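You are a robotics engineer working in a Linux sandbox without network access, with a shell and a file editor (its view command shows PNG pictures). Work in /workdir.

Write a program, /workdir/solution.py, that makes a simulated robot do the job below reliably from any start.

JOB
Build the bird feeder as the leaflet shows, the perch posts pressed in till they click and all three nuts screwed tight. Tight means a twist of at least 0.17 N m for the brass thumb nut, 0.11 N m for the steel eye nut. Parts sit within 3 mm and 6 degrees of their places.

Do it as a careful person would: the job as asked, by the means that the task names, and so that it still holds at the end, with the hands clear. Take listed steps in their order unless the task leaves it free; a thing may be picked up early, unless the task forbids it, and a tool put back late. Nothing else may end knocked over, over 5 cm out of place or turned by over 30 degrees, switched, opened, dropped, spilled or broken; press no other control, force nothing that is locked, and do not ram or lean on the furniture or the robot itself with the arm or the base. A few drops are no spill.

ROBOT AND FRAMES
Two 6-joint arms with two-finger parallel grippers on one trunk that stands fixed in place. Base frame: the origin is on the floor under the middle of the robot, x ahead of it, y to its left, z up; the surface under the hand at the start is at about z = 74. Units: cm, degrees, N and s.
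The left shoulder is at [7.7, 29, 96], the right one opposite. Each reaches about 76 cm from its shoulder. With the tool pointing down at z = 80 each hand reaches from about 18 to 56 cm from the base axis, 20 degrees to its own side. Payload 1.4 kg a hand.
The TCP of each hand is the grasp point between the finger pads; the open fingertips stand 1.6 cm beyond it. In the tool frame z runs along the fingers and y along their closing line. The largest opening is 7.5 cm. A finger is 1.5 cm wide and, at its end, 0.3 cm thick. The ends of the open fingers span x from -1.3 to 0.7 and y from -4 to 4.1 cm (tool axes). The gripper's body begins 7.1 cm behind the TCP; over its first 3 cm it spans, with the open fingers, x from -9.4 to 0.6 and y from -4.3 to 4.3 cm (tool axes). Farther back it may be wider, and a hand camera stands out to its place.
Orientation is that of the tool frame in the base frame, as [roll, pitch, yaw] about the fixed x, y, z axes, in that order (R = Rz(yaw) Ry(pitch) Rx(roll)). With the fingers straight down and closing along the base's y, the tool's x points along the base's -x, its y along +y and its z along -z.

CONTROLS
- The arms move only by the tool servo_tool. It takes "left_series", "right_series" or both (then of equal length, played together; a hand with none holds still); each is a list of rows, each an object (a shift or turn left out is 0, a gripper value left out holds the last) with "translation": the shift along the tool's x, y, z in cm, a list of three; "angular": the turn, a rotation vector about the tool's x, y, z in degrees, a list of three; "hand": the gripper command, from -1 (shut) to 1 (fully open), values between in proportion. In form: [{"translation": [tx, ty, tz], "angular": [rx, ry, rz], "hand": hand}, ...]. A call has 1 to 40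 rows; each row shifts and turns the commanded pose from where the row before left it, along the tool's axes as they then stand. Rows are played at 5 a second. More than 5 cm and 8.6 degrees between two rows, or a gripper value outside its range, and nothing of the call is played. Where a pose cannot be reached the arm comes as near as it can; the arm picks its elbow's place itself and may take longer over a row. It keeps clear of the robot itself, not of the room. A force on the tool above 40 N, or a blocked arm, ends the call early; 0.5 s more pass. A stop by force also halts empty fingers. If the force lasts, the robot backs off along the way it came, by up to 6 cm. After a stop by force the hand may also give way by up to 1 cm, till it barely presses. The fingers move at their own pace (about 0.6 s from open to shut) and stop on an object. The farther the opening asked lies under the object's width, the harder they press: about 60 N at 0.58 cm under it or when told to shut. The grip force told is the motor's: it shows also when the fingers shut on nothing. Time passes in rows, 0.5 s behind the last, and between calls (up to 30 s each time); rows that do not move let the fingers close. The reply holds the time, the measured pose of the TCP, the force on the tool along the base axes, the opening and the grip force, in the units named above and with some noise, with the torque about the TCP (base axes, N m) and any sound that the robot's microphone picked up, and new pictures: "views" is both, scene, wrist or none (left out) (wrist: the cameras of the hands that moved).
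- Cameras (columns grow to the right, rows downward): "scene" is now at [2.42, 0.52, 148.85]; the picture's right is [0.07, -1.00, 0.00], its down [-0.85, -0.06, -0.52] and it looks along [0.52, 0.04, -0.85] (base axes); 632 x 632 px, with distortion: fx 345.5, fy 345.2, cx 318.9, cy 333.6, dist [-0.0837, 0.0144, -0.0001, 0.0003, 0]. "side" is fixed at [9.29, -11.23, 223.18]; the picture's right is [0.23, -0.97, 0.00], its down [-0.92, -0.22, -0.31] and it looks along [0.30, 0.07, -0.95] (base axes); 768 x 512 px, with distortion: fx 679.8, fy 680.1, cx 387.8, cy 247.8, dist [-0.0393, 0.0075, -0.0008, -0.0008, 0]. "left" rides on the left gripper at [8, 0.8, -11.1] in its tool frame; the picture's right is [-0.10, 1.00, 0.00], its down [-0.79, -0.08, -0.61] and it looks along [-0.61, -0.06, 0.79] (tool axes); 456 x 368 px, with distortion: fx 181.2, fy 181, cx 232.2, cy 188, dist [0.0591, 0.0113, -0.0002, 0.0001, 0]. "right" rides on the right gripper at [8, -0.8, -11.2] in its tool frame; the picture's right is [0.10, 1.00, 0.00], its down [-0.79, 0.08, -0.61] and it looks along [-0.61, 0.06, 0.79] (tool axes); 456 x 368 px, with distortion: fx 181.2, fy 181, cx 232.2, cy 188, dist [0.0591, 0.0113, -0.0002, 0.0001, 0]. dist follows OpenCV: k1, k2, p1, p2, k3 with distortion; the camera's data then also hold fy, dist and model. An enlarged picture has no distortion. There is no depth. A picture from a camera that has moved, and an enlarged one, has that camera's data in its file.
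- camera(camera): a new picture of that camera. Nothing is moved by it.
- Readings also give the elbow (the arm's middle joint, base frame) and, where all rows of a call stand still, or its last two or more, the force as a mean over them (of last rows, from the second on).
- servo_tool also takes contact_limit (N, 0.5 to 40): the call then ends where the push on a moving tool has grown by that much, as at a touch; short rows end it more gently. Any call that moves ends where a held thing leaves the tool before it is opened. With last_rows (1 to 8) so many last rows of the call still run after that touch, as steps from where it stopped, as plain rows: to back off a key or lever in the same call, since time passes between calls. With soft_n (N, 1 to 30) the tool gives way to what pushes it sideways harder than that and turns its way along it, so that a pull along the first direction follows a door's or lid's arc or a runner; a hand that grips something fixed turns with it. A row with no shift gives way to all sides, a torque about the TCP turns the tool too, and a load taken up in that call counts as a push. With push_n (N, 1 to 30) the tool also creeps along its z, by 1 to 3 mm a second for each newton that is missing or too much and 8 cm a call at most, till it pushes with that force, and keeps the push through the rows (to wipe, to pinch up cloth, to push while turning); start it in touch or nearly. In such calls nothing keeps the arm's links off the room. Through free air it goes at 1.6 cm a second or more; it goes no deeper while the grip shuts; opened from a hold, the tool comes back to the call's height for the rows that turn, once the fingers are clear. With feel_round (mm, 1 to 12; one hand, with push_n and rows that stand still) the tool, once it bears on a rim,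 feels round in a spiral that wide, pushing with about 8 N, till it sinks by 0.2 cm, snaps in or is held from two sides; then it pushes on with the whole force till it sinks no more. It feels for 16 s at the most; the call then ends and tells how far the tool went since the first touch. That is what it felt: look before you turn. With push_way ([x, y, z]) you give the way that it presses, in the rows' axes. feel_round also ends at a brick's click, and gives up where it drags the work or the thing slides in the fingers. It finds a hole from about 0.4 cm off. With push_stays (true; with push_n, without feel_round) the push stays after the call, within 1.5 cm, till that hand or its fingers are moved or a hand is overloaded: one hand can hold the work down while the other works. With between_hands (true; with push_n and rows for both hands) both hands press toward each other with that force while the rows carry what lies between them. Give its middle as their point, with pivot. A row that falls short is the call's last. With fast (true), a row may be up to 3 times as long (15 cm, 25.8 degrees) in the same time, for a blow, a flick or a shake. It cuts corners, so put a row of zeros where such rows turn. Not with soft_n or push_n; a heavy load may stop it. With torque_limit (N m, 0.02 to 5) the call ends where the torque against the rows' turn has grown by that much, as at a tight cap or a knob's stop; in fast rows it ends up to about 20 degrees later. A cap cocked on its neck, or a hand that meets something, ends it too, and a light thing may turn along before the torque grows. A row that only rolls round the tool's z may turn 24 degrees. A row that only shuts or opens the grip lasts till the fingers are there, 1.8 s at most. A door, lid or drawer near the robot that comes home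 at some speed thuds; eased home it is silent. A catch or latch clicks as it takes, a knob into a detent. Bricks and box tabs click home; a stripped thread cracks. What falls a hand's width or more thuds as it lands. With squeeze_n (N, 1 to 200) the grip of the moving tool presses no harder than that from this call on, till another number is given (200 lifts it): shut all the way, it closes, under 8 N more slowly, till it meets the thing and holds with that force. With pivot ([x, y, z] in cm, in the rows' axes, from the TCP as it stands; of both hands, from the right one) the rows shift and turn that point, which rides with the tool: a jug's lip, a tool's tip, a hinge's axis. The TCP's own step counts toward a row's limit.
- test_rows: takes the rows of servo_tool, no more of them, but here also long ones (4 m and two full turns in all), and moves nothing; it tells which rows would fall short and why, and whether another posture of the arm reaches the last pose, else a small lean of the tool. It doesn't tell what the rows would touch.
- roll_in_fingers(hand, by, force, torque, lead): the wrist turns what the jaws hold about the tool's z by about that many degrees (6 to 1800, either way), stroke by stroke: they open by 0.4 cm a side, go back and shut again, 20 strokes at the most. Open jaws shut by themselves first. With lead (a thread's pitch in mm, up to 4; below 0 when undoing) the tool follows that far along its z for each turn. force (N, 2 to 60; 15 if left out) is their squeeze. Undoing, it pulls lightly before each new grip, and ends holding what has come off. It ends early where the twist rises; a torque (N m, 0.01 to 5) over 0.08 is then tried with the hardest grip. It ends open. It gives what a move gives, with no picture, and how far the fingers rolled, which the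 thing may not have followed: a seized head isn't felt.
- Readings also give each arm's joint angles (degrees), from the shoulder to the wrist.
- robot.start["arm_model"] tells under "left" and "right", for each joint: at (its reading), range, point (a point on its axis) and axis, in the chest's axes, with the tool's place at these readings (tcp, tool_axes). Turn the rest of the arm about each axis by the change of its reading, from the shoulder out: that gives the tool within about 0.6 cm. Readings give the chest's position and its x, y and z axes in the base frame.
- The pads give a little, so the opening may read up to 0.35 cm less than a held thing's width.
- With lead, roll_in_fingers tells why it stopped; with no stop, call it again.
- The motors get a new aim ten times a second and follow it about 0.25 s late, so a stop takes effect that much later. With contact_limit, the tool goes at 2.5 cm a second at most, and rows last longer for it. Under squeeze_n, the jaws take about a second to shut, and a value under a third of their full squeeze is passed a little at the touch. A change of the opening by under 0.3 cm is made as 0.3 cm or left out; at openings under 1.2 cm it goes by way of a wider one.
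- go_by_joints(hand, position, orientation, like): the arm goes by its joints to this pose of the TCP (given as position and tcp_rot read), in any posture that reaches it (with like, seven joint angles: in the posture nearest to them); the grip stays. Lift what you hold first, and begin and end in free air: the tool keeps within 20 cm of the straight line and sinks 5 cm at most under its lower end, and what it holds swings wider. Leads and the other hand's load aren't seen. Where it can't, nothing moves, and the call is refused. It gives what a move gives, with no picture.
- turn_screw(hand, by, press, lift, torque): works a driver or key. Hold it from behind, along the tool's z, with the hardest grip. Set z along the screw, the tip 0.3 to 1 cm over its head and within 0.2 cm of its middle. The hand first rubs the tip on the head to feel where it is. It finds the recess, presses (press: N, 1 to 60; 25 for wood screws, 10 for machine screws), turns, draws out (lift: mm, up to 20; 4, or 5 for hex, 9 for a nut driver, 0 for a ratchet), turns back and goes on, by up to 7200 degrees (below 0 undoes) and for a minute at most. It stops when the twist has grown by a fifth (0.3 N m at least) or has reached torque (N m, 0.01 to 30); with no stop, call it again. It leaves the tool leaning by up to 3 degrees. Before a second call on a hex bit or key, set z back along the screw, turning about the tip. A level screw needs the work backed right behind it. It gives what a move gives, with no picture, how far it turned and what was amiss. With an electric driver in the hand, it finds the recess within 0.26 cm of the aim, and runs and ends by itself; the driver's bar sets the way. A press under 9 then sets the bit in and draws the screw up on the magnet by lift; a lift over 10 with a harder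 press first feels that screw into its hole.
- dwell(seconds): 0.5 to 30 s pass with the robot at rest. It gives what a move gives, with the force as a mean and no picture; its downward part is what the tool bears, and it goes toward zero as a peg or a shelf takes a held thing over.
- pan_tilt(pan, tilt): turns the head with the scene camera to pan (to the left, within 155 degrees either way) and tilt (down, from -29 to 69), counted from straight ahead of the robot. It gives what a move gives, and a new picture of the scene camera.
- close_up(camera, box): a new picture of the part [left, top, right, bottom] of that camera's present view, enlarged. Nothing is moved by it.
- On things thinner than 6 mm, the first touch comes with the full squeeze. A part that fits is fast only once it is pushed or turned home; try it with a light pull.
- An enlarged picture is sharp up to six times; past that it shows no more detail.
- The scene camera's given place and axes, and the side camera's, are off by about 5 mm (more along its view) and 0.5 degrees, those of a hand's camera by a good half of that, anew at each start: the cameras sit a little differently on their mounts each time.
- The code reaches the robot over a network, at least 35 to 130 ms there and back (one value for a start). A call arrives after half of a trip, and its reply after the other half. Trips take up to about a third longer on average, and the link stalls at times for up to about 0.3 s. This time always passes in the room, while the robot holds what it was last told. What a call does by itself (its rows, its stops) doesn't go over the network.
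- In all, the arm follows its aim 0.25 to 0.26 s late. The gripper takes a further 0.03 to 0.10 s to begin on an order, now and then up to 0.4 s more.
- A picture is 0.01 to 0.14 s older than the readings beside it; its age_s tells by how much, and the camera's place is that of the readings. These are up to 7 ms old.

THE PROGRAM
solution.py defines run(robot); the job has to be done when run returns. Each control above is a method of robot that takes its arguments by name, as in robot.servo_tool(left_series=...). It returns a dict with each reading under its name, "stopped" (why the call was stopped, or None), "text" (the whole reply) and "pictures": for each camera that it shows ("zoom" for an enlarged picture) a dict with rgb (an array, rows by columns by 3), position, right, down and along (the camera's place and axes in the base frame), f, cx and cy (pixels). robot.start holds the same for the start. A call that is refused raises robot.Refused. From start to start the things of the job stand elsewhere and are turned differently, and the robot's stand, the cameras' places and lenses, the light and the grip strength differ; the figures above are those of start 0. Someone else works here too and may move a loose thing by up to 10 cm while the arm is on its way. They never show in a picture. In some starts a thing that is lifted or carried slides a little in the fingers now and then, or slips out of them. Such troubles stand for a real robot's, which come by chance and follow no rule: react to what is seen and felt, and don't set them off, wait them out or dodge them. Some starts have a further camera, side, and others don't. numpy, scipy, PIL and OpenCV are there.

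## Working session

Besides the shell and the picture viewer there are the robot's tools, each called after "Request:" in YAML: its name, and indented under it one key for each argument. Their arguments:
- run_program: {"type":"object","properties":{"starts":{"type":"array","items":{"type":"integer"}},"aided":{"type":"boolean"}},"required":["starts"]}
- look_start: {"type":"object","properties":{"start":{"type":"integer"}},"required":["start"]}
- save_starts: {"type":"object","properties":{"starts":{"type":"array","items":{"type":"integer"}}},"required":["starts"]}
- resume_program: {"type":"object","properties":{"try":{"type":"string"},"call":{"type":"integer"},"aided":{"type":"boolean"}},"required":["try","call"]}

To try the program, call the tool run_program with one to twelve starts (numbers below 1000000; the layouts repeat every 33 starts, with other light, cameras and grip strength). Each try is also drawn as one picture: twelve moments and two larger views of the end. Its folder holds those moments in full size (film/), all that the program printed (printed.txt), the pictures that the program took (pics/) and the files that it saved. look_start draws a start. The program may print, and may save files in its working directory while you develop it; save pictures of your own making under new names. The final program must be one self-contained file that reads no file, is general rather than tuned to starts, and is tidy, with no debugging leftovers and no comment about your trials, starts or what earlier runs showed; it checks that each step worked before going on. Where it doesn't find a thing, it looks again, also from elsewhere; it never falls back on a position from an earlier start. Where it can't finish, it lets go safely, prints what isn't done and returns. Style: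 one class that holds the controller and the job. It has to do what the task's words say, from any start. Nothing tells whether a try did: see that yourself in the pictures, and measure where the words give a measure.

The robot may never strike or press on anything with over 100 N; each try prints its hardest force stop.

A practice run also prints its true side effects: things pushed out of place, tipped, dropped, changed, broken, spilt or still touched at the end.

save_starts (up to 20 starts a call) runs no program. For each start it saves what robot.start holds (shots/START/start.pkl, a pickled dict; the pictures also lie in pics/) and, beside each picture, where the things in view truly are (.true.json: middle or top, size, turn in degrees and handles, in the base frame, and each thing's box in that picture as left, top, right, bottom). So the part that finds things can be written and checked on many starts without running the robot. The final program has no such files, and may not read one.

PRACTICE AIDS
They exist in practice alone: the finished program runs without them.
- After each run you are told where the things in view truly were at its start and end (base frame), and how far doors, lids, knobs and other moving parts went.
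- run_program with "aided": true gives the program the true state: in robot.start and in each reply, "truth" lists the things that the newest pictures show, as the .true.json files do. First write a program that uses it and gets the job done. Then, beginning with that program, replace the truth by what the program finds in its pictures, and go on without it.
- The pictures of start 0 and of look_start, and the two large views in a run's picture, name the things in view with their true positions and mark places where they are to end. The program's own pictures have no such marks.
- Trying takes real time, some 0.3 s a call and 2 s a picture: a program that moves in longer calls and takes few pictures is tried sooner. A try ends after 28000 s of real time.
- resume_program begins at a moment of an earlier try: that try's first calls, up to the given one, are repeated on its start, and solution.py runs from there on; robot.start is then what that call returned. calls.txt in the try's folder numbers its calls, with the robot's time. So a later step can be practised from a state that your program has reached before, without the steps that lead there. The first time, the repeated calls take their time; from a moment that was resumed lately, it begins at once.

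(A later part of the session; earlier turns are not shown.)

```bash
cd /workdir; cat src/20_fit.py src/25_find.py src/27_grips.py
```

```text
# ---------------------------------------------------------------- fitting shapes to pictures
# Poses here are those of a thing in the camera's frame; pictures are free of distortion.

NOTHING = np.zeros((0, 14, 4))
CONTRAST = dict(glass=0.06, drab=0.08)    # the step in tone that makes half an edge, for materials with faint ones


def camera_pose(picture):
    u, _, v = np.linalg.svd(np.c_[picture['right'], picture['down'], picture['along']])
    return frame(u @ v, picture['position'])


def pixels(picture, P):
    ray = P[..., :2] / np.maximum(P[..., 2:], 0.5)
    if 'dist' in picture:
        r2 = np.minimum((ray ** 2).sum(-1, keepdims=True), 4)
        ray = ray * (1 + picture['dist'][0] * r2 + picture['dist'][1] * r2 ** 2)
    return ray * picture['f'] + [picture['cx'], picture['cy']]


def hidden(P, solids):
    """Which points have a solid between them and the origin."""
    if not len(solids) or not len(P):
        return np.zeros(len(P), bool)
    S = solids.astype(np.float32)
    rate = (P.astype(np.float32) @ S[..., :3].reshape(-1, 3).T).reshape(len(P), *S.shape[:2])
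    rate[np.abs(rate) < 1e-6] = 1e-6
    t = -S[..., 3] / rate
    enter, leave = np.where(rate < 0, t, -np.inf).max(2), np.where(rate > 0, t, np.inf).min(2)
    return ((enter < leave) & (enter < 1) & (leave > 0)).any(1)


def visible_edges(picture, shape, T, others):
    """Edge points in sight, their normals in the picture, which are on the outline, and their rows."""
    E = shape['edges']
    sight = unit(E[:, :3] - inv(T)[:3, 3])
    across = unit(np.cross(E[:, 3:6], sight))
    P = E[:, :3] + across * E[:, 12:]
    facing = -np.einsum('nfk,nk->nf', E[:, 6:12].reshape(-1, 2, 3), sight)
    round_body = E[:, 12] != 0
    C = apply(T, P)
    uv = pixels(picture, C)
    size = np.array(picture['rgb'].shape[1::-1])
    i = np.flatnonzero((round_body | (facing.max(1) > 0.08)) & (C[:, 2] > 2) & (uv > 3).all(1) & (uv < size - 4).all(1)
                       & (np.abs((E[:, 3:6] * sight).sum(1)) < 0.97))
    i = i[~hidden(C[i], np.concatenate([moved_solids(T, shape['solids'], -shape['shrink']), others]))]
    outward = across[i] * np.sign(E[i, 12:] + ((E[i, 6:9] + E[i, 9:12]) * across[i]).sum(1, keepdims=True))
    along = unit(pixels(picture, apply(T, P[i] + 0.01 * E[i, 3:6])) - uv[i])
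    normals = along[:, ::-1] * [-1, 1]
    normals *= np.where((normals * (pixels(picture, apply(T, P[i] + 0.01 * outward)) - uv[i])).sum(1) < 0, -1, 1)[:, None]
    return P[i], normals, (round_body | (facing.min(1) < 0))[i], i


def pixel_rates(picture, T, P):
    """How the points' pixels move with the six-vector of the pose."""
    C = apply(T, P)
    A = np.zeros((len(P), 2, 3))
    A[:, 0, 0] = A[:, 1, 1] = picture['f'] / C[:, 2]
    A[:, :, 2] = -picture['f'] * C[:, :2] / C[:, 2:] ** 2
    A = A @ T[:3, :3]
    return np.concatenate([A, np.cross(P[:, None], A)], 2)


def tones(picture):
    """Log brightness, red against blue, and green against both."""
    if 'tones' not in picture:
        g = np.log(cv2.GaussianBlur(picture['rgb'].astype(np.float32), (0, 0), 0.7) + 25)
        picture['tones'] = np.dstack([g.mean(2), 1.5 * (g[..., 0] - g[..., 2]), 2 * g[..., 1] - g[..., 0] - g[..., 2]])
    return picture['tones']


def edge_maps(picture, level):
    """Edge strength (0 to 1) for eight directions, in a picture made `level` times smaller."""
    if level not in picture:
        small = cv2.resize(tones(picture), None, fx=1 / level, fy=1 / level, interpolation=cv2.INTER_AREA)
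        gx, gy = cv2.Sobel(small, cv2.CV_32F, 1, 0) / 4, cv2.Sobel(small, cv2.CV_32F, 0, 1) / 4
        a, b = (gx * gx - gy * gy).sum(2), 2 * (gx * gy).sum(2)
        power = [np.maximum(a * float(np.cos(t)) + b * float(np.sin(t)), 0) for t in np.arange(8) * np.pi / 4]
        picture[level] = np.array([cv2.GaussianBlur(e / (e + 0.02), (0, 0), 0.8) for e in power])
    return picture[level]


def rough_poses(picture, shape, T, cov, others, rng):
    """The few best poses within the covariance, by an annealed random search."""
    P, normals = visible_edges(picture, shape, T, others)[:2]
    if len(P) < 8:
        return [T]
    some = rng.permutation(len(P))[:160]
    P, normals = P[some], normals[some]
    J = pixel_rates(picture, T, P)
    H = np.einsum('nai,naj->ij', J, J) / len(P)
    doubt = np.sqrt(np.trace(H @ cov))
    if doubt < 2:
        return [T]
    uv = pixels(picture, apply(T, P))
    way = np.round(np.arctan2(normals[:, 1], normals[:, 0]) * 8 / np.pi).astype(int) % 8
    prior, best, scatter = np.linalg.inv(cov), np.zeros((1, 6)), 1.5 * cov
    for level in [n for n in (8, 4, 2) if n < max(doubt / 3, 2.1)]:
        maps = edge_maps(picture, level)
        for narrow in (1.0, 0.6):
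            tried = np.repeat(best, 900 // len(best), 0)
            tried = np.vstack([best, tried + rng.multivariate_normal(np.zeros(6), scatter, len(tried), check_valid='ignore')])
            at = ((uv.ravel() + tried @ J.reshape(-1, 6).T).reshape(len(tried), -1, 2) + 0.5) / level
            at = np.clip(at, 0, np.array(maps.shape[:0:-1]) - 1).astype(np.int32)
            score = maps[way, at[..., 1], at[..., 0]].mean(1) - 0.004 * ((tried @ prior) * tried).sum(1)
            best = tried[np.argsort(-score)[:30]]
            scatter = np.linalg.inv(prior + H / (level * narrow) ** 2)
    distinct = []
    for d in best:
        if all((d - e) @ H @ (d - e) > 16 for e in distinct):
            distinct.append(d)
    return [T @ step(d) for d in distinct[:3]] + [T]


def sample(image, uv):
    uv = uv.astype(np.float32)
    return cv2.remap(image, uv[..., 0], uv[..., 1], cv2.INTER_LINEAR, borderMode=cv2.BORDER_REPLICATE)


def edge_peaks(picture, uv, normals, reach, contrast=0.11):
    """Offsets and strengths (0 to 1) of the edges that cross each normal."""
    across = normals[:, None] * np.arange(-reach - 2, reach + 3)[:, None]
    along = normals[:, ::-1] * [-1, 1]
    strip = sum(sample(tones(picture), (uv + along * k)[:, None] + across) for k in (-1.5, 0, 1.5)) / 3
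    g = np.linalg.norm(strip[:, 2:] - strip[:, :-2], axis=2)
    a, b, c = g[:, :-2], g[:, 1:-1], g[:, 2:]
    peak = (b >= a) & (b > c)
    offsets = np.arange(-reach, reach + 1) + np.where(peak, 0.5 * (a - c) / np.minimum(a - 2 * b + c, -1e-6), 0)
    return offsets, np.where(peak, b * b / (b * b + contrast ** 2), 0)


def refine_pose(picture, shape, T, expected, cov, others, widths=(4, 2, 1)):
    """Draws the edges onto the picture's.  Gives the pose, how well it fits, and what the picture
    alone says about it (information matrix and vector)."""
    prior = np.linalg.inv(cov)
    for width in widths:
        P, normals, outline, _ = visible_edges(picture, shape, T, others)
        if len(P) < 8:
            return dict(pose=T, score=0.0, count=len(P))
        C = apply(T, P)
        J = np.einsum('na,nai->ni', normals, pixel_rates(picture, T, P))
        fuzz = max(1.0, 0.02 * picture['f'] / np.median(C[:, 2]))
        width = max(width, fuzz)
        offsets, strength = edge_peaks(picture, pixels(picture, C), normals, int(3 * width + 1), CONTRAST.get(shape['colour'], 0.11))
        d, off = np.zeros(6), delta(expected, T)
        for _ in range(6):
            w = strength * np.exp(-0.5 * ((offsets - (J @ d)[:, None]) / width) ** 2)
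            total = w.sum(1)
            aim = (w * offsets).sum(1) / (total + 1e-9)
            weight = min(1, 40 / len(P)) / (0.6 * width) ** 2 * total / (total + 0.25)
            H, b = (J.T * weight) @ J, J.T @ (weight * aim)
            d = np.linalg.solve(H + prior, b - prior @ off)
        T = T @ step(d)
    off = delta(expected, T)
    return dict(pose=T, score=w.max(1).mean(), count=len(P), info=H, pull=b - H @ d, odd=off @ prior @ off,
                inside=(pixels(picture, C) - (2 + 4 * fuzz) * normals)[outline | ~outline.any()])


def fit_pose(picture, shape, T, cov, others, rng):
    fits = [refine_pose(picture, shape, start, T, cov, others) for start in rough_poses(picture, shape, T, cov, others, rng)]
    return max(fits, key=lambda f: f['score'] - 0.002 * f.get('odd', 0))



# ---------------------------------------------------------------- finding shapes in pictures

def endless(picture):
    """A picture's camera without the picture's borders."""
    return dict(f=picture['f'], rgb=np.broadcast_to(0, (40000, 40000, 3)), cx=20000, cy=20000)


def mosaic(whole, tiles):
    """Pastes enlarged pictures over one that was taken from the same place and shows them all."""
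    f = min(tile['f'] for tile in tiles)
    k = f / whole['f']
    size = tuple(int(n * k) for n in whole['rgb'].shape[1::-1])
    joined = dict(rgb=np.zeros(size[::-1] + (3,), np.uint8), f=f, cx=k * whole['cx'], cy=k * whole['cy'], camera=whole['camera'])
    for t in [whole] + tiles:
        k = f / t['f']
        M = np.array([[k, 0, joined['cx'] - k * t['cx']], [0, k, joined['cy'] - k * t['cy']]])
        cv2.warpAffine(t['rgb'], M, size, joined['rgb'], cv2.INTER_LINEAR, cv2.BORDER_REPLICATE if t is whole else cv2.BORDER_TRANSPARENT)
    return joined


def ground(picture, view, uv, z):
    """Where the rays of some pixels meet a level plane; `view` is the camera's pose."""
    uv = np.asarray(uv, float)
    ray = np.concatenate([(uv - [picture['cx'], picture['cy']]) / picture['f'], np.ones(uv.shape[:-1] + (1,))], -1)
    ray = ray @ view[:3, :3].T
    return view[:3, 3] + ray * (z - view[2, 3]) / np.minimum(ray[..., 2:], -1e-3)


def likeness(relative_tones, colour):
    mean, deviation = np.array(COLOURS[colour], np.float32)
    return np.exp(-0.125 * (((relative_tones - mean) / deviation) ** 2).sum(-1) ** 2)


def standing_out(picture, scale):
    """Where a picture (`scale` pixels to the cm) has sharp edges or is brighter than its surroundings."""
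    bright = tones(picture)[..., 0]
    coarse = cv2.resize(bright, None, fx=2 / scale, fy=2 / scale, interpolation=cv2.INTER_AREA)
    round_about = cv2.medianBlur(np.uint8(80 * (coarse - 3)), 21) / np.float32(80) + 3
    sharp = np.abs(bright - cv2.GaussianBlur(bright, (0, 0), 0.15 * scale)) > 0.07
    found = cv2.medianBlur(np.uint8(sharp | (bright > cv2.resize(round_about, bright.shape[::-1]) + 0.17)), 3)
    return cv2.morphologyEx(found, cv2.MORPH_CLOSE, np.ones((int(0.7 * scale) | 1,) * 2, np.uint8))


def blot(mask, picture, P, value=0, grow=0):
    """Paints the outline of some points (camera frame) into a mask."""
    if (P[:, 2] > 1).any():
        outline = cv2.convexHull(np.clip(pixels(picture, P), -9000, 9000).astype(np.int32))
        cv2.fillConvexPoly(mask, outline, value)
        cv2.polylines(mask, [outline], True, value, 1 + 2 * int(grow))


def patches(mask, join):
    """Area and box (left, top, right, bottom) of a mask's patches, the largest first."""
    joined = cv2.dilate(mask.astype(np.uint8), np.ones((2 * join + 1,) * 2, np.uint8))
    count, labels, stats, _ = cv2.connectedComponentsWithStats(joined)
    areas = np.bincount(labels[mask], minlength=count)
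    return [(areas[k], np.r_[stats[k, :2], stats[k, :2] + stats[k, 2:4]]) for k in 1 + np.argsort(-areas[1:])]


def match_shape(picture, view, shape, rest_poses, window, like, free):
    """Tries a shape at all headings and places in a window.  Gives (score, pose in the room), the best first."""
    middle = ground(picture, view, (window[:2] + window[2:]) / 2, TABLE + apply(rest_poses[0], shape['middle'])[2])
    scale = picture['f'] / apply(inv(view), middle)[2]
    radius = scale * np.linalg.norm(shape['size']) / 2
    level = int(np.clip(2 ** np.round(np.log2(radius ** 0.5 / 2.6)), 1, 8))
    pad = int(1.5 * radius / level) + 3
    low, high = (window[:2] // level).astype(int), (window[2:] // level).astype(int) + 1

    def cut(image, outside):
        image = np.pad(image[max(low[1] - pad, 0):high[1] + pad, max(low[0] - pad, 0):high[0] + pad],
                       [(max(pad - low[1], 0), 2 * pad), (max(pad - low[0], 0), 2 * pad)], constant_values=outside)
        return np.lib.stride_tricks.sliding_window_view(image, (high - low)[::-1])

    def small(image):
        return cv2.resize(image.astype(np.float32), None, fx=1 / level, fy=1 / level, interpolation=cv2.INTER_AREA)

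    known = small(free)
    edges = [cut(m * known + 0.25 * (1 - known), 0.25) for m in edge_maps(picture, level)]
    colour = cut(small(like) * known + 0.4 * (1 - known), 0.4)
    centre, found = pixels(picture, apply(inv(view), middle)), []
    for rest in rest_poses:
        upright = np.hypot(*rest[2, :2]) < 0.01
        span = shape['headings'] if upright else 360
        for yaw in np.linspace(-span / 2, span / 2, int(np.ceil(span * DEG * radius / (2.0 * level))), endpoint=False):
            T = shift(middle[0], middle[1], TABLE) @ turn(2, yaw) @ rest
            P, normals, outline, _ = visible_edges(endless(picture), shape, inv(view) @ T, NOTHING)
            if outline.sum() < 12:
                continue
            some = np.unique(np.linspace(0, len(P) - 1, 110).astype(int))
            at = (pixels(picture, apply(inv(view) @ T, P[some])) - centre) / level + pad
            normals, outline = normals[some], outline[some]
            ways = np.round(np.arctan2(normals[:, 1], normals[:, 0]) * 8 / np.pi).astype(int) % 8
            score = sum(edges[w][v, u] for w, (u, v) in zip(ways, np.clip(np.round(at), 0, 2 * pad).astype(int))) / len(some)
            inside = (at - 1.3 * normals - pad) * np.resize([1, 1, 0.5], len(at))[:, None] + pad
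            for points, weight in ((inside, 0.4), (at + 2.5 * normals, -0.2)):
                points = np.clip(np.round(points[outline][::2]), 0, 2 * pad).astype(int)
                score += weight * sum(colour[v, u] for u, v in points) / len(points)
            best = np.unravel_index(score.argmax(), score.shape)
            place = ground(picture, view, (low + best[::-1] + 0.5) * level - 0.5, middle[2])
            found.append((score[best], shift(*(place - middle)) @ T))
    return sorted(found, key=lambda f: -f[0])


# ---------------------------------------------------------------- grips and places

def along(offsets, z, width, penalty):
    return [((u * s, 0, z), 1, width, penalty * u) for u in offsets for s in ((1, -1) if u else (1,))]


# Where each kind may be pinched: point, closing axis, width, and how much worse that is than the best.
GRIPS = dict(pan=along((0, 2, 3.5, 4.7), 1.45, 3.96, 0.1) + [((u, 0, 1.3), 0, 0.15, 1.6) for u in (5.63, -5.63)]
             + [((0, v, 1.3), 1, 0.15, 2.0) for v in (1.91, -1.91)],
             wedge=along((0, 2, 3.5, 4.7), 1.35, 3.94, 0.12),
             post=[((0, 0, z), 0, 1.59, 0) for z in (1.75, 2.1)] + [((0, 0, 2.03), 2, 4.05, 0.6)],
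             rail=along((0, 2.5, 5), 0.6, 1.8, 0.15), cup=[((0, 0, 2.35), 0, 4.82, 0)],
             roof=along((0, 2, 4.5), 5.15, 2.4, 0.5), bar=along((0, 2.5, 4.5), 0.5, 1.98, 0.15),
             end=[((0, 0, 11.3), 0, 1.79, 0)] + [((0, y, 10), 0, 1.79, 0.2) for y in (2.6, -2.6)],
             pane=along((0, 2.5, 4.5), 6.8, 0.3, 0.12), thumb=[((0, 0, 0.95), 0, 2.46, 0)],
             eye=[((0, 0, 3.2), 1, 0.66, 0), ((0, 0, 2.69), 0, 3.22, 0.3), ((0, 0, 0.6), 0, 2.0, 0.5), ((0, 0, 2.15), 2, 4.3, 1.5)],
             holder=along((0, 2, 4), 0.8, 3.4, 0.1), rack=[((u, 0, 1.3), 0, 0.86, 0) for u in (12.03, -12.03)],
             floor=[((0, v, 1.35), 1, 2.48, 0) for v in (8.26, -8.26)] + [((u, 0, 1.35), 0, 1.05, 0) for u in (14.48, -14.48)])
HOLLOW = dict(floor=0.97, rack=0.6)    # how high the bottoms of their recesses are
# For turning a nut: the fingers' opening, the height of their pinch, and the twist (N m) to end with.
WRENCH = dict(thumb=(3.3, 1.1, 0.26), eye=(4.3, 2.8, 0.19))
PITCH = 0.1

# Points of the pads (x, z) that may take the pinch, the best first, and what each costs.
PAD = np.array([(-0.1, 0.2), (-0.1, 0.5), (-0.1, 0.8), (0.2, 0.8), (-0.5, 0.8), (-0.1, 1.05), (0.2, 1.05), (-0.45, 1.05),
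                (-0.1, 1.25), (0.25, 1.25), (-0.45, 1.25), (0.35, 1.38)])
PAD_COST = 0.8 * PAD[:, 1] + 0.5 * np.abs(PAD[:, 0] + 0.1) + 3 * np.maximum(PAD[:, 1] - 1.1, 0)


def fitting(poses, keep_above, rises, x=0.0, y=0.0):
    return Fitting(poses, keep_above, rises, np.unique([(x, y, 0), (-x, -y, 0)], axis=0))


# For each kind, in the leaflet's order: its places on the floor, the height on the part that fingers must stay above there,
# the heights above the place at which it meets a hole, rod or groove, and its points that meet them.
Fitting = collections.namedtuple('Fitting', 'poses keep_above rises feet')
PLACES = dict(wedge=fitting([shift(0, 0, 0.97)], 0.8, [0.73], 5.7),
              pan=fitting([shift(0, v, 0.97) for v in (4.9, -4.9)], 0.8, [0.73], 5.7),
              post=fitting([shift(u, v, 0.97) for u in (10, -10) for v in (8.2, -8.2)], 0.78, [0.73]),
              rail=fitting([shift(0, v, 3.74) for v in (8.2, -8.2)], 0, [1.28], 10),
              cup=fitting([shift(u, 0, 0.97) for u in (11.8, -11.8)], 0.8, [0.73]),
              end=fitting([turn(2, a) @ shift(-7.4, 0, 0.97) for a in (0, 180)], 1.4, [15.93, 0.73], 0, 4.4),
              pane=fitting([shift(0, v, 3.97) for v in (3.39, -3.39)], 1.4, [8.0], 6.9),
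              roof=fitting([shift(0, 0, 9.77)], 4.45, [3.43], 7.4), bar=fitting([shift(0, 0, 15.27)], 0, [1.63], 7.4),
              thumb=fitting([shift(u, 0, 16.06) for u in (7.4, -7.4)], 0.3, [0.84]), eye=fitting([shift(0, 0, 16.06)], 0, [0.8]))


def alike(name):
    """The turns that leave a thing looking the same."""
    return turn(2, np.arange(0, 360, 15 if kind(name) in ROUND else SHAPES[kind(name)]['headings']))


def grasps(name, planes):
    """Tool poses in a part's frame, each as deep as some planes (normal, height) under the fingers allow;
    with their widths and costs."""
    found = []
    for point, axis, width, cost in GRIPS[kind(name)]:
        y, z = np.eye(3)[axis], -np.eye(3)[2 if axis < 2 else 0]
        sides = turn(0, [0, 180]) if axis == 2 else alike(name) if kind(name) in ROUND else turn(2, [0, 180])
        G = (shift(*point) @ sides @ frame(np.c_[np.cross(y, z), y, z], np.zeros(3)))[:, None] @ turn(1, np.arange(0, 360, 5))
        G = G.reshape(-1, 1, 4, 4) @ np.array([shift(-x, 0, -z) for x, z in PAD])
        fine = np.ones(G.shape[:2], bool)
        for normal, height in planes:
            lowest = (carried(G.reshape(-1, 4, 4), FINGER_CORNERS * [1, 0, 1]) @ normal).min(1).reshape(fine.shape)
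            fine &= (lowest > height + 0.13) & (G[..., :3, 2] @ normal < -0.4) & (np.abs(G[..., :3, 1] @ normal) < 0.13)
        costs = np.where(fine, cost + PAD_COST, np.inf)
        found += [(g[c.argmin()], width, c.min()) for g, c in zip(G, costs) if c.min() < np.inf]
    return [np.array(column) for column in zip(*found)] or [np.zeros((0, 4, 4)), np.zeros(0), np.zeros(0)]


def slanted(T, widths, pinch_height, skews, tips):
    """Tool poses turned about the vertical and tipped sideways against their grasps, which a light part
    follows as the fingers shut; with the openings that they need and their costs."""
    skew, tip = (a.ravel() for a in np.meshgrid(skews, tips))
    facing = turn(2, heading(T[:, :3, 1].T) - 90)
    facing[:, :3, 3] = carried(T, np.array([[0, 0, 1.0]]))[:, 0]
    S = facing[:, None] @ turn(2, skew) @ turn(0, tip) @ (inv(facing) @ T)[:, None]
    a, b = np.abs(skew) * DEG, np.abs(tip) * DEG
    openings = np.minimum(widths[:, None] / np.cos(a) / np.cos(b) + 2.0 * np.tan(a) + 1.1, 7.5)
    lowest = (S[..., 2, :3] @ (FINGER_CORNERS * [1, 0, 1]).T).min(-1) + S[..., 2, 3]
    rise = np.maximum(TABLE + 0.12 - lowest + np.abs(S[..., 2, 1]) * (openings / 2 + 0.3), 0) * (b > 0)
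    S[..., 2, 3] += rise
    catches = (b == 0) | (lowest + rise < pinch_height - 0.15)
    return S, openings, np.where(catches, 3.5 * a + 8 * b + (a + b > 0), np.inf)


def run_lengths(fine):
    """For each entry along the last axis, how many entries in a row are true from it backward, round the end."""
    return np.cumprod([np.roll(fine, k, -1) for k in range(fine.shape[-1])], 0).sum(0)


def ground_under(T, height=TABLE):
    """A level plane of the room as (normal, height) in the frame of a thing at T."""
    return T[2, :3], height - T[2, 3]
```

```bash
cd /workdir; cat src/30_class.py
```

```text
PARK = np.array([-120.0, 0, 125, 50, 90, 0])
AREA = box((16, 92), (-58, 58), (TABLE, TABLE + 8))
THINGS = ['floor', 'leaflet', 'roof', 'end 1', 'rack', 'end 2', 'pane 1', 'pane 2', 'holder', 'rail 1', 'rail 2', 'wedge',
          'cup 1', 'cup 2', 'post 1', 'post 2', 'post 3', 'post 4', 'thumb 1', 'thumb 2', 'pan 1', 'pan 2', 'bar', 'eye']
SQUEEZE = dict(cup=15, pan=30, post=50, thumb=40, eye=40)
MATES = dict(rail='post', end='rod', pane='end', roof='rod', bar='rod', thumb='rod', eye='bar')
FASTENED = ('post',) + NUTS
STANDS = dict(end='rack', pane='rack', post='holder')
SLOTS = dict(end=[turn(2, a) @ shift(-10.6, 0, 0.6) for a in (0, 180)], pane=[shift(0, y, 0.6) for y in (2.8, -2.8)],
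             post=[shift(x, 0, 0.6) for x in (-6.3, -2.1, 2.1, 6.3)])


class Trouble(Exception):
    """A step did not work."""


class FeederBuilder:
    """The controller of the two arms and the job."""

    def __init__(self, robot):
        self.robot = robot
        self.rng = np.random.default_rng(0)
        self.reply = robot.start
        self.lens = dict(robot.start['pictures'])
        self.reading = {h: self.tool_reading(h) for h in SIDE}
        self.command = dict(self.reading)
        self.angles = {h: joint_angles(h, self.reading[h]) for h in SIDE}
        self.width = {h: self.reply[h + '_width'] for h in SIDE}
        self.mount = {h: inv(self.reading[h]) @ camera_pose(self.lens[h]) for h in SIDE}
        self.value, self.parent, self.index, self.cov = {}, {}, {}, np.zeros((0, 0))
        self.things, self.table_tone, self.table = [], {}, None
        self.seat, self.fast, self.home = {}, set(), {}    # fitted parts, fastened ones, stands' own places
        self.pinch, self.adrift, self.mirages, self.clicks, self.setbacks = {}, set(), [], 0, 0
        self.start_filter()

    def note(self, *words):
        """A hook for progress reports."""

    # ------------------------------------------------------------ the filter
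    # Each entry is a pose relative to its parent (a thing, a hand or the room), except the joints'
    # errors.  A hand's true pose is base * arm(readings + errors) * local, where `local` takes up
    # what the arm's model leaves unexplained near the present posture.

    def start_filter(self):
        self.enter('scene', camera_pose(self.lens['scene']), spread((0.5, 0.5, 0.9), 0.5))
        for h, s in SIDE.items():
            at_shoulder = adjoint(shift(6, 30 * s, 96))
            self.enter(h + ' base', np.eye(4), at_shoulder @ spread(1.5, 0.7) @ at_shoulder.T)
            self.enter(h + ' joints', np.array([0, 0, -1.0, 0, 0, 0, 0, 0, 0.3, 0.6, 0.9, 0]),
                       np.diag([0.7, 0.8, 1.2, 3.5, 2.5, 2.5, 0.01, 0.06, 0.2, 0.4, 0.8, 0.5]) ** 2)
            self.enter(h + ' local', np.eye(4), spread(0.1, 0.15))
            self.enter(h + ' eye', self.mount[h], spread(0.35, 0.3), h)
            now = self.angles[h]
            self.angles[h] = joint_angles(h, shift(35, 20 * s, 88) @ turn(1, 180))
            tool = self.pose(h)
            self.update(self.rates(h, None)[:3], delta(tool, links(h, self.angles[h])[-1])[:3], 0.7 ** 2 * np.eye(3))
            self.angles[h] = now

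    def enter(self, name, value, cov, parent=None):
        """Sets an entry anew, with no tie to the others."""
        if name not in self.index:
            self.index[name] = slice(len(self.cov), len(self.cov) + len(cov))
            self.cov = np.pad(self.cov, (0, len(cov)))
        i = self.index[name]
        self.cov[i, :] = self.cov[:, i] = 0
        self.cov[i, i] = cov
        self.value[name], self.parent[name] = value, parent

    def attach(self, name, parent):
        """From now on a thing moves with this parent."""
        change = np.eye(len(self.cov))
        change[self.index[name]] = self.rates(name, parent)
        self.cov = change @ self.cov @ change.T
        self.value[name], self.parent[name] = inv(self.pose(parent)) @ self.pose(name), parent

    def loosen(self, name, cov):
        self.cov[self.index[name], self.index[name]] += cov

    def joint_errors(self, hand, q):
        errors = self.value[hand + ' joints']
        return errors[:6] + errors[6:] * joint_loads(hand, links(hand, q))

    def pose(self, name):
        """The true pose of a thing, camera or hand in the room."""
        if name is None:
            return np.eye(4)
        if name in SIDE:
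            return self.true_tool(name, self.angles[name])
        return self.pose(self.parent[name]) @ self.value[name]

    def true_tool(self, hand, q):
        return self.value[hand + ' base'] @ links(hand, q + self.joint_errors(hand, q))[-1] @ self.value[hand + ' local']

    def angles_for(self, hand, T):
        """The joint readings at which the tool truly is at T (one pose, or many with the present sag)."""
        q = joint_angles(hand, inv(self.value[hand + ' base']) @ T @ inv(self.value[hand + ' local']))
        rough = q - self.joint_errors(hand, self.angles[hand])
        return q - self.joint_errors(hand, rough) if q.ndim == 1 else rough

    def twists(self, name):
        A = np.zeros((6, len(self.cov)))
        while name is not None and name not in SIDE:
            A[:, self.index[name]] = adjoint(self.pose(name))
            name = self.parent[name]
        if name is not None:
            q, base = self.angles[name], adjoint(self.value[name + ' base'])
            J = base @ joint_twists(name, links(name, q + self.joint_errors(name, q)))
            A[:, self.index[name + ' base']] = base
            A[:, self.index[name + ' joints']] = np.c_[J, J * joint_loads(name, links(name, q))]
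            A[:, self.index[name + ' local']] = adjoint(self.pose(name))
        return A

    def rates(self, name, seen_from):
        """How a thing's pose relative to another changes with the filter's entries."""
        return adjoint(inv(self.pose(name))) @ (self.twists(name) - self.twists(seen_from))

    def doubt(self, name, seen_from):
        A = self.rates(name, seen_from)
        return A @ self.cov @ A.T

    def update(self, A, miss, noise, rounds=1, relinearise=None):
        before, change = dict(self.value), np.zeros(len(self.cov))
        for k in range(rounds):
            if k:
                A, miss = relinearise()
            gain = np.linalg.solve(A @ self.cov @ A.T + noise, A @ self.cov).T
            change = gain @ (miss + A @ change)
            for name, i in self.index.items():
                self.value[name] = before[name] + change[i] if before[name].ndim == 1 else before[name] @ step(change[i])
        keep = np.eye(len(self.cov)) - gain @ A
        self.cov = keep @ self.cov @ keep.T + gain @ noise @ gain.T

    def measure(self, name, seen_from, T, noise):
        """Tells the filter that a thing's pose relative to another is T."""
        def linearise():
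            return self.rates(name, seen_from), delta(inv(self.pose(seen_from)) @ self.pose(name), T)
        A, miss = linearise()
        self.update(A, miss, noise, 3 if np.linalg.norm(miss[3:]) > DEG else 1, linearise)

    def tool_reading(self, hand):
        R = Rotation.from_euler('xyz', self.reply[hand + '_tcp_rot'], degrees=True).as_matrix()
        return frame(R, self.reply[hand + '_position'])

    def arm_is_at(self, hand, reading):
        """Takes in a new reading; the farther the arm went, the less its local error still holds."""
        q = joint_angles(hand, reading)
        if np.isnan(q).any():
            q = np.delete(self.reply[hand + '_joint angles'], 2)
        went = np.linalg.norm(q - self.angles[hand])
        self.reading[hand], self.angles[hand] = reading, q
        if went > 0.3:
            name, keep = hand + ' local', np.exp(-0.01 - went / 120 - (went / 60) ** 2)
            i = self.index[name]
            self.cov[i, :] *= keep
            self.cov[:, i] *= keep
            self.loosen(name, (1 - keep ** 2) * spread(0.1, 0.15))
            self.value[name] = step(keep * delta(np.eye(4), self.value[name]))

    # ------------------------------------------------------------ looking

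    def eye(self, camera):
        return camera if camera == 'scene' else camera + ' eye'

    def shape(self, name):
        return fingers_shape(self.width[name]) if name in SIDE else SHAPES[kind(name)]

    def zoom(self, camera, points, margin=1.0):
        """An enlarged picture of some points of the room, or None if they are out of view."""
        lens = self.lens[camera]
        size = np.array(lens['rgb'].shape[1::-1])
        P = apply(inv(self.pose(self.eye(camera))), points)
        P = P[P[:, 2] > 2]
        if not len(P):
            return None
        uv = pixels(lens, P)
        pad = margin * lens['f'] / P[:, 2].min()
        low, high = np.clip(uv.min(0) - pad, 0, size), np.clip(uv.max(0) + pad, 0, size)
        if (high - low).min() < 4:
            return None
        half = np.maximum((high - low) / 2, size / 12)
        middle = np.clip((low + high) / 2, half, size - half)
        corners = [int(round(v)) for v in np.r_[middle - half, middle + half]]
        picture = self.ask('close_up', camera=camera, box=corners)['pictures']['zoom']
        picture['camera'] = camera
        if camera in SIDE:
            self.arm_is_at(camera, camera_pose(picture) @ inv(self.mount[camera]))
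        return picture

    def in_view(self, picture):
        """The things that may show in a picture, with their poses in its camera's frame."""
        view, size = inv(self.pose(self.eye(picture['camera']))), np.array(picture['rgb'].shape[1::-1])
        poses = {n: view @ self.pose(n) for n in self.things}
        corners = {n: pixels(picture, apply(T, self.shape(n)['corners'])) for n, T in poses.items()}
        return {n: poses[n] for n, uv in corners.items() if (uv.max(0) > 0).all() and (uv.min(0) < size).all()}

    def screens(self, picture, *names):
        """The solids, in the camera's frame, that may hide some things in a picture."""
        camera = picture['camera']
        view = inv(self.pose(self.eye(camera)))
        solids = [moved_solids(T, self.shape(n)['solids'], 0.12 * (n in self.seat)) for n, T in self.in_view(picture).items() if n not in names]
        for h in SIDE:
            if h not in names:
                solids.append(moved_solids(view @ self.pose(h), gripper_solids(self.width[h]), 0.1 if h == camera else 0.5))
            if h != camera:
                solids.append(moved_solids(view, self.arm_solids(h)))
        return np.concatenate(solids + [moved_solids(view, PLATE_SOLID)])

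    def arm_solids(self, hand):
        F = self.true_links(hand)
        return np.array([moved_solids(F[link], solid, 0.25) for link, _, solid in ARM_PIECES[hand]])

    def true_links(self, hand):
        q = self.angles[hand]
        return [self.value[hand + ' base'] @ F for F in links(hand, q + self.joint_errors(hand, q))[:-1]] + [self.pose(hand)]

    def fit(self, picture, name, T=None, extra=0.0):
        """Fits a thing near where it is expected, or near the pose T; `extra` widens the search."""
        eye, shape = self.eye(picture['camera']), self.shape(name)
        if T is None:
            T, cov = self.pose(name), self.doubt(name, eye)
        else:
            A = adjoint(inv(T)) @ self.twists(eye)
            cov = A @ self.cov @ A.T
        T = inv(self.pose(eye)) @ T
        found = fit_pose(picture, shape, T, 2 * cov + spread(0.03, 0.1) + extra, self.screens(picture, name), self.rng)
        found['moved'] = np.linalg.norm(apply(found['pose'], shape['middle']) - apply(T, shape['middle']))
        found['colour'] = found['part'] = 0.0
        if found['score']:
            found['part'] = found['count'] / len(visible_edges(endless(picture), shape, found['pose'], NOTHING)[0])
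            inside = sample(tones(picture), found['inside'][None])[0] - self.table_tone[picture['camera']]
            found['colour'] = likeness(inside, shape['colour']).mean() if shape['colour'] else 1.0
        return found

    def edge_on(self, picture, name):
        """Whether a picture shows a pane so narrow that it tells nothing about its place within its own plane."""
        return kind(name) == 'pane' and abs(unit((inv(self.pose(name)) @ self.pose(self.eye(picture['camera'])))[:3, 3] - 4 * UP)[1]) < 0.2

    def accept(self, picture, name, found, flaws=0.0):
        info, pull = found['info'].copy(), found['pull'].copy()
        if kind(name) in ROUND:
            info[5, :] = info[:, 5] = pull[5] = 0
        noise = np.linalg.inv(info + np.linalg.inv(spread(20, 90)))
        flaws += spread((0.5, 0.01, 0.5), (0.03, 5, 0.03)) if self.edge_on(picture, name) else spread(0.01, 0.03)
        self.measure(name, self.eye(picture['camera']), found['pose'] @ step(noise @ pull), noise + flaws)

    # ------------------------------------------------------------ moving

    def ask(self, tool, **arguments):
        try:
            reply = getattr(self.robot, tool)(**arguments)
        except self.robot.Refused as refusal:
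            raise Trouble(f'the robot refused a call: {refusal}') from refusal
        self.clicks += any(said.startswith('heard') and 'snap' in said for said in reply['text'].splitlines())
        return reply

    def call(self, tool, **arguments):
        self.reply = self.ask(tool, **arguments)
        for h in SIDE:
            if h + '_position' in self.reply:
                self.arm_is_at(h, self.tool_reading(h))
                self.width[h] = self.reply[h + '_width']
        return self.reply

    def play(self, ways, opening=None, **options):
        """Plays commanded poses, a list for each hand; gives why it stopped, or None."""
        count = max(len(way) for way in ways.values())
        for first in range(0, count, 40):
            series, lines = {}, {}
            for h, way in ways.items():
                lines[h] = [self.command[h]] + (list(way) + [way[-1]] * count)[first:min(first + 40, count)]
                series[h + '_series'] = rows(lines[h][0], lines[h][1:])
                if opening is not None:
                    series[h + '_series'][0]['hand'] = float(np.clip(opening / 3.75 - 1, -1, 1))
            reply = self.call('servo_tool', **series, **options)
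            trouble = reply['stopped'] or ('out of reach' in reply['text'] and 'out of reach')
            for h, line in lines.items():
                if not trouble:
                    self.command[h] = line[-1]
                elif 'lies on the row' in reply['text']:
                    self.command[h] = nearest_on(line, self.reading[h])
                else:
                    self.command[h] = self.reading[h]
            if trouble:
                self.adrift.update(ways)
                return trouble
            if any(self.has_slipped(h) for h in ways):
                raise Trouble('a part slipped out of the fingers')
        return None

    def held(self, hand):
        return next((n for n in self.things if self.parent[n] == hand), None)

    def carrier(self, name):
        """The hand that a thing moves with, or None."""
        return name if name is None or name in SIDE else self.carrier(self.parent[name])

    def has_slipped(self, hand):
        return self.held(hand) is not None and self.width[hand] < min(0.4 * self.pinch[hand], 0.5)

    def joint_way(self, hand, waypoints, length=4.7, angle=8.2):
        """Commanded poses through some sets of joint readings, as few as the rows' limits allow."""
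        last, q = self.command[hand], joint_angles(hand, self.command[hand])
        q = self.angles[hand] if np.isnan(q).any() else q
        dense = []
        for goal in waypoints:
            dense += list(np.linspace(q, goal, 2 + int(3 * np.abs(goal - q).max()))[1:])
            q = goal
        poses, way = links(hand, np.array(dense))[-1], []
        for T, following in zip(poses[:-1], poses[1:]):
            turned = np.arccos(np.clip((np.sum(last[:3, :3] * following[:3, :3]) - 1) / 2, -1, 1)) / DEG
            if np.linalg.norm(following[:3, 3] - last[:3, 3]) > length or turned > angle:
                way.append(T)
                last = T
        return way + [poses[-1]]

    def commanded(self, hand, T):
        q = self.angles_for(hand, T)
        if np.isnan(q).any():
            raise Trouble(f'the {hand} arm is too short for a pose')
        return links(hand, q)[-1]

    def glide(self, hand, T, length=3.0, angle=6.0, **options):
        """Takes the tool straight to the true pose T."""
        return self.play({hand: straight(self.command[hand], self.commanded(hand, T), length, angle)}, **options)
```

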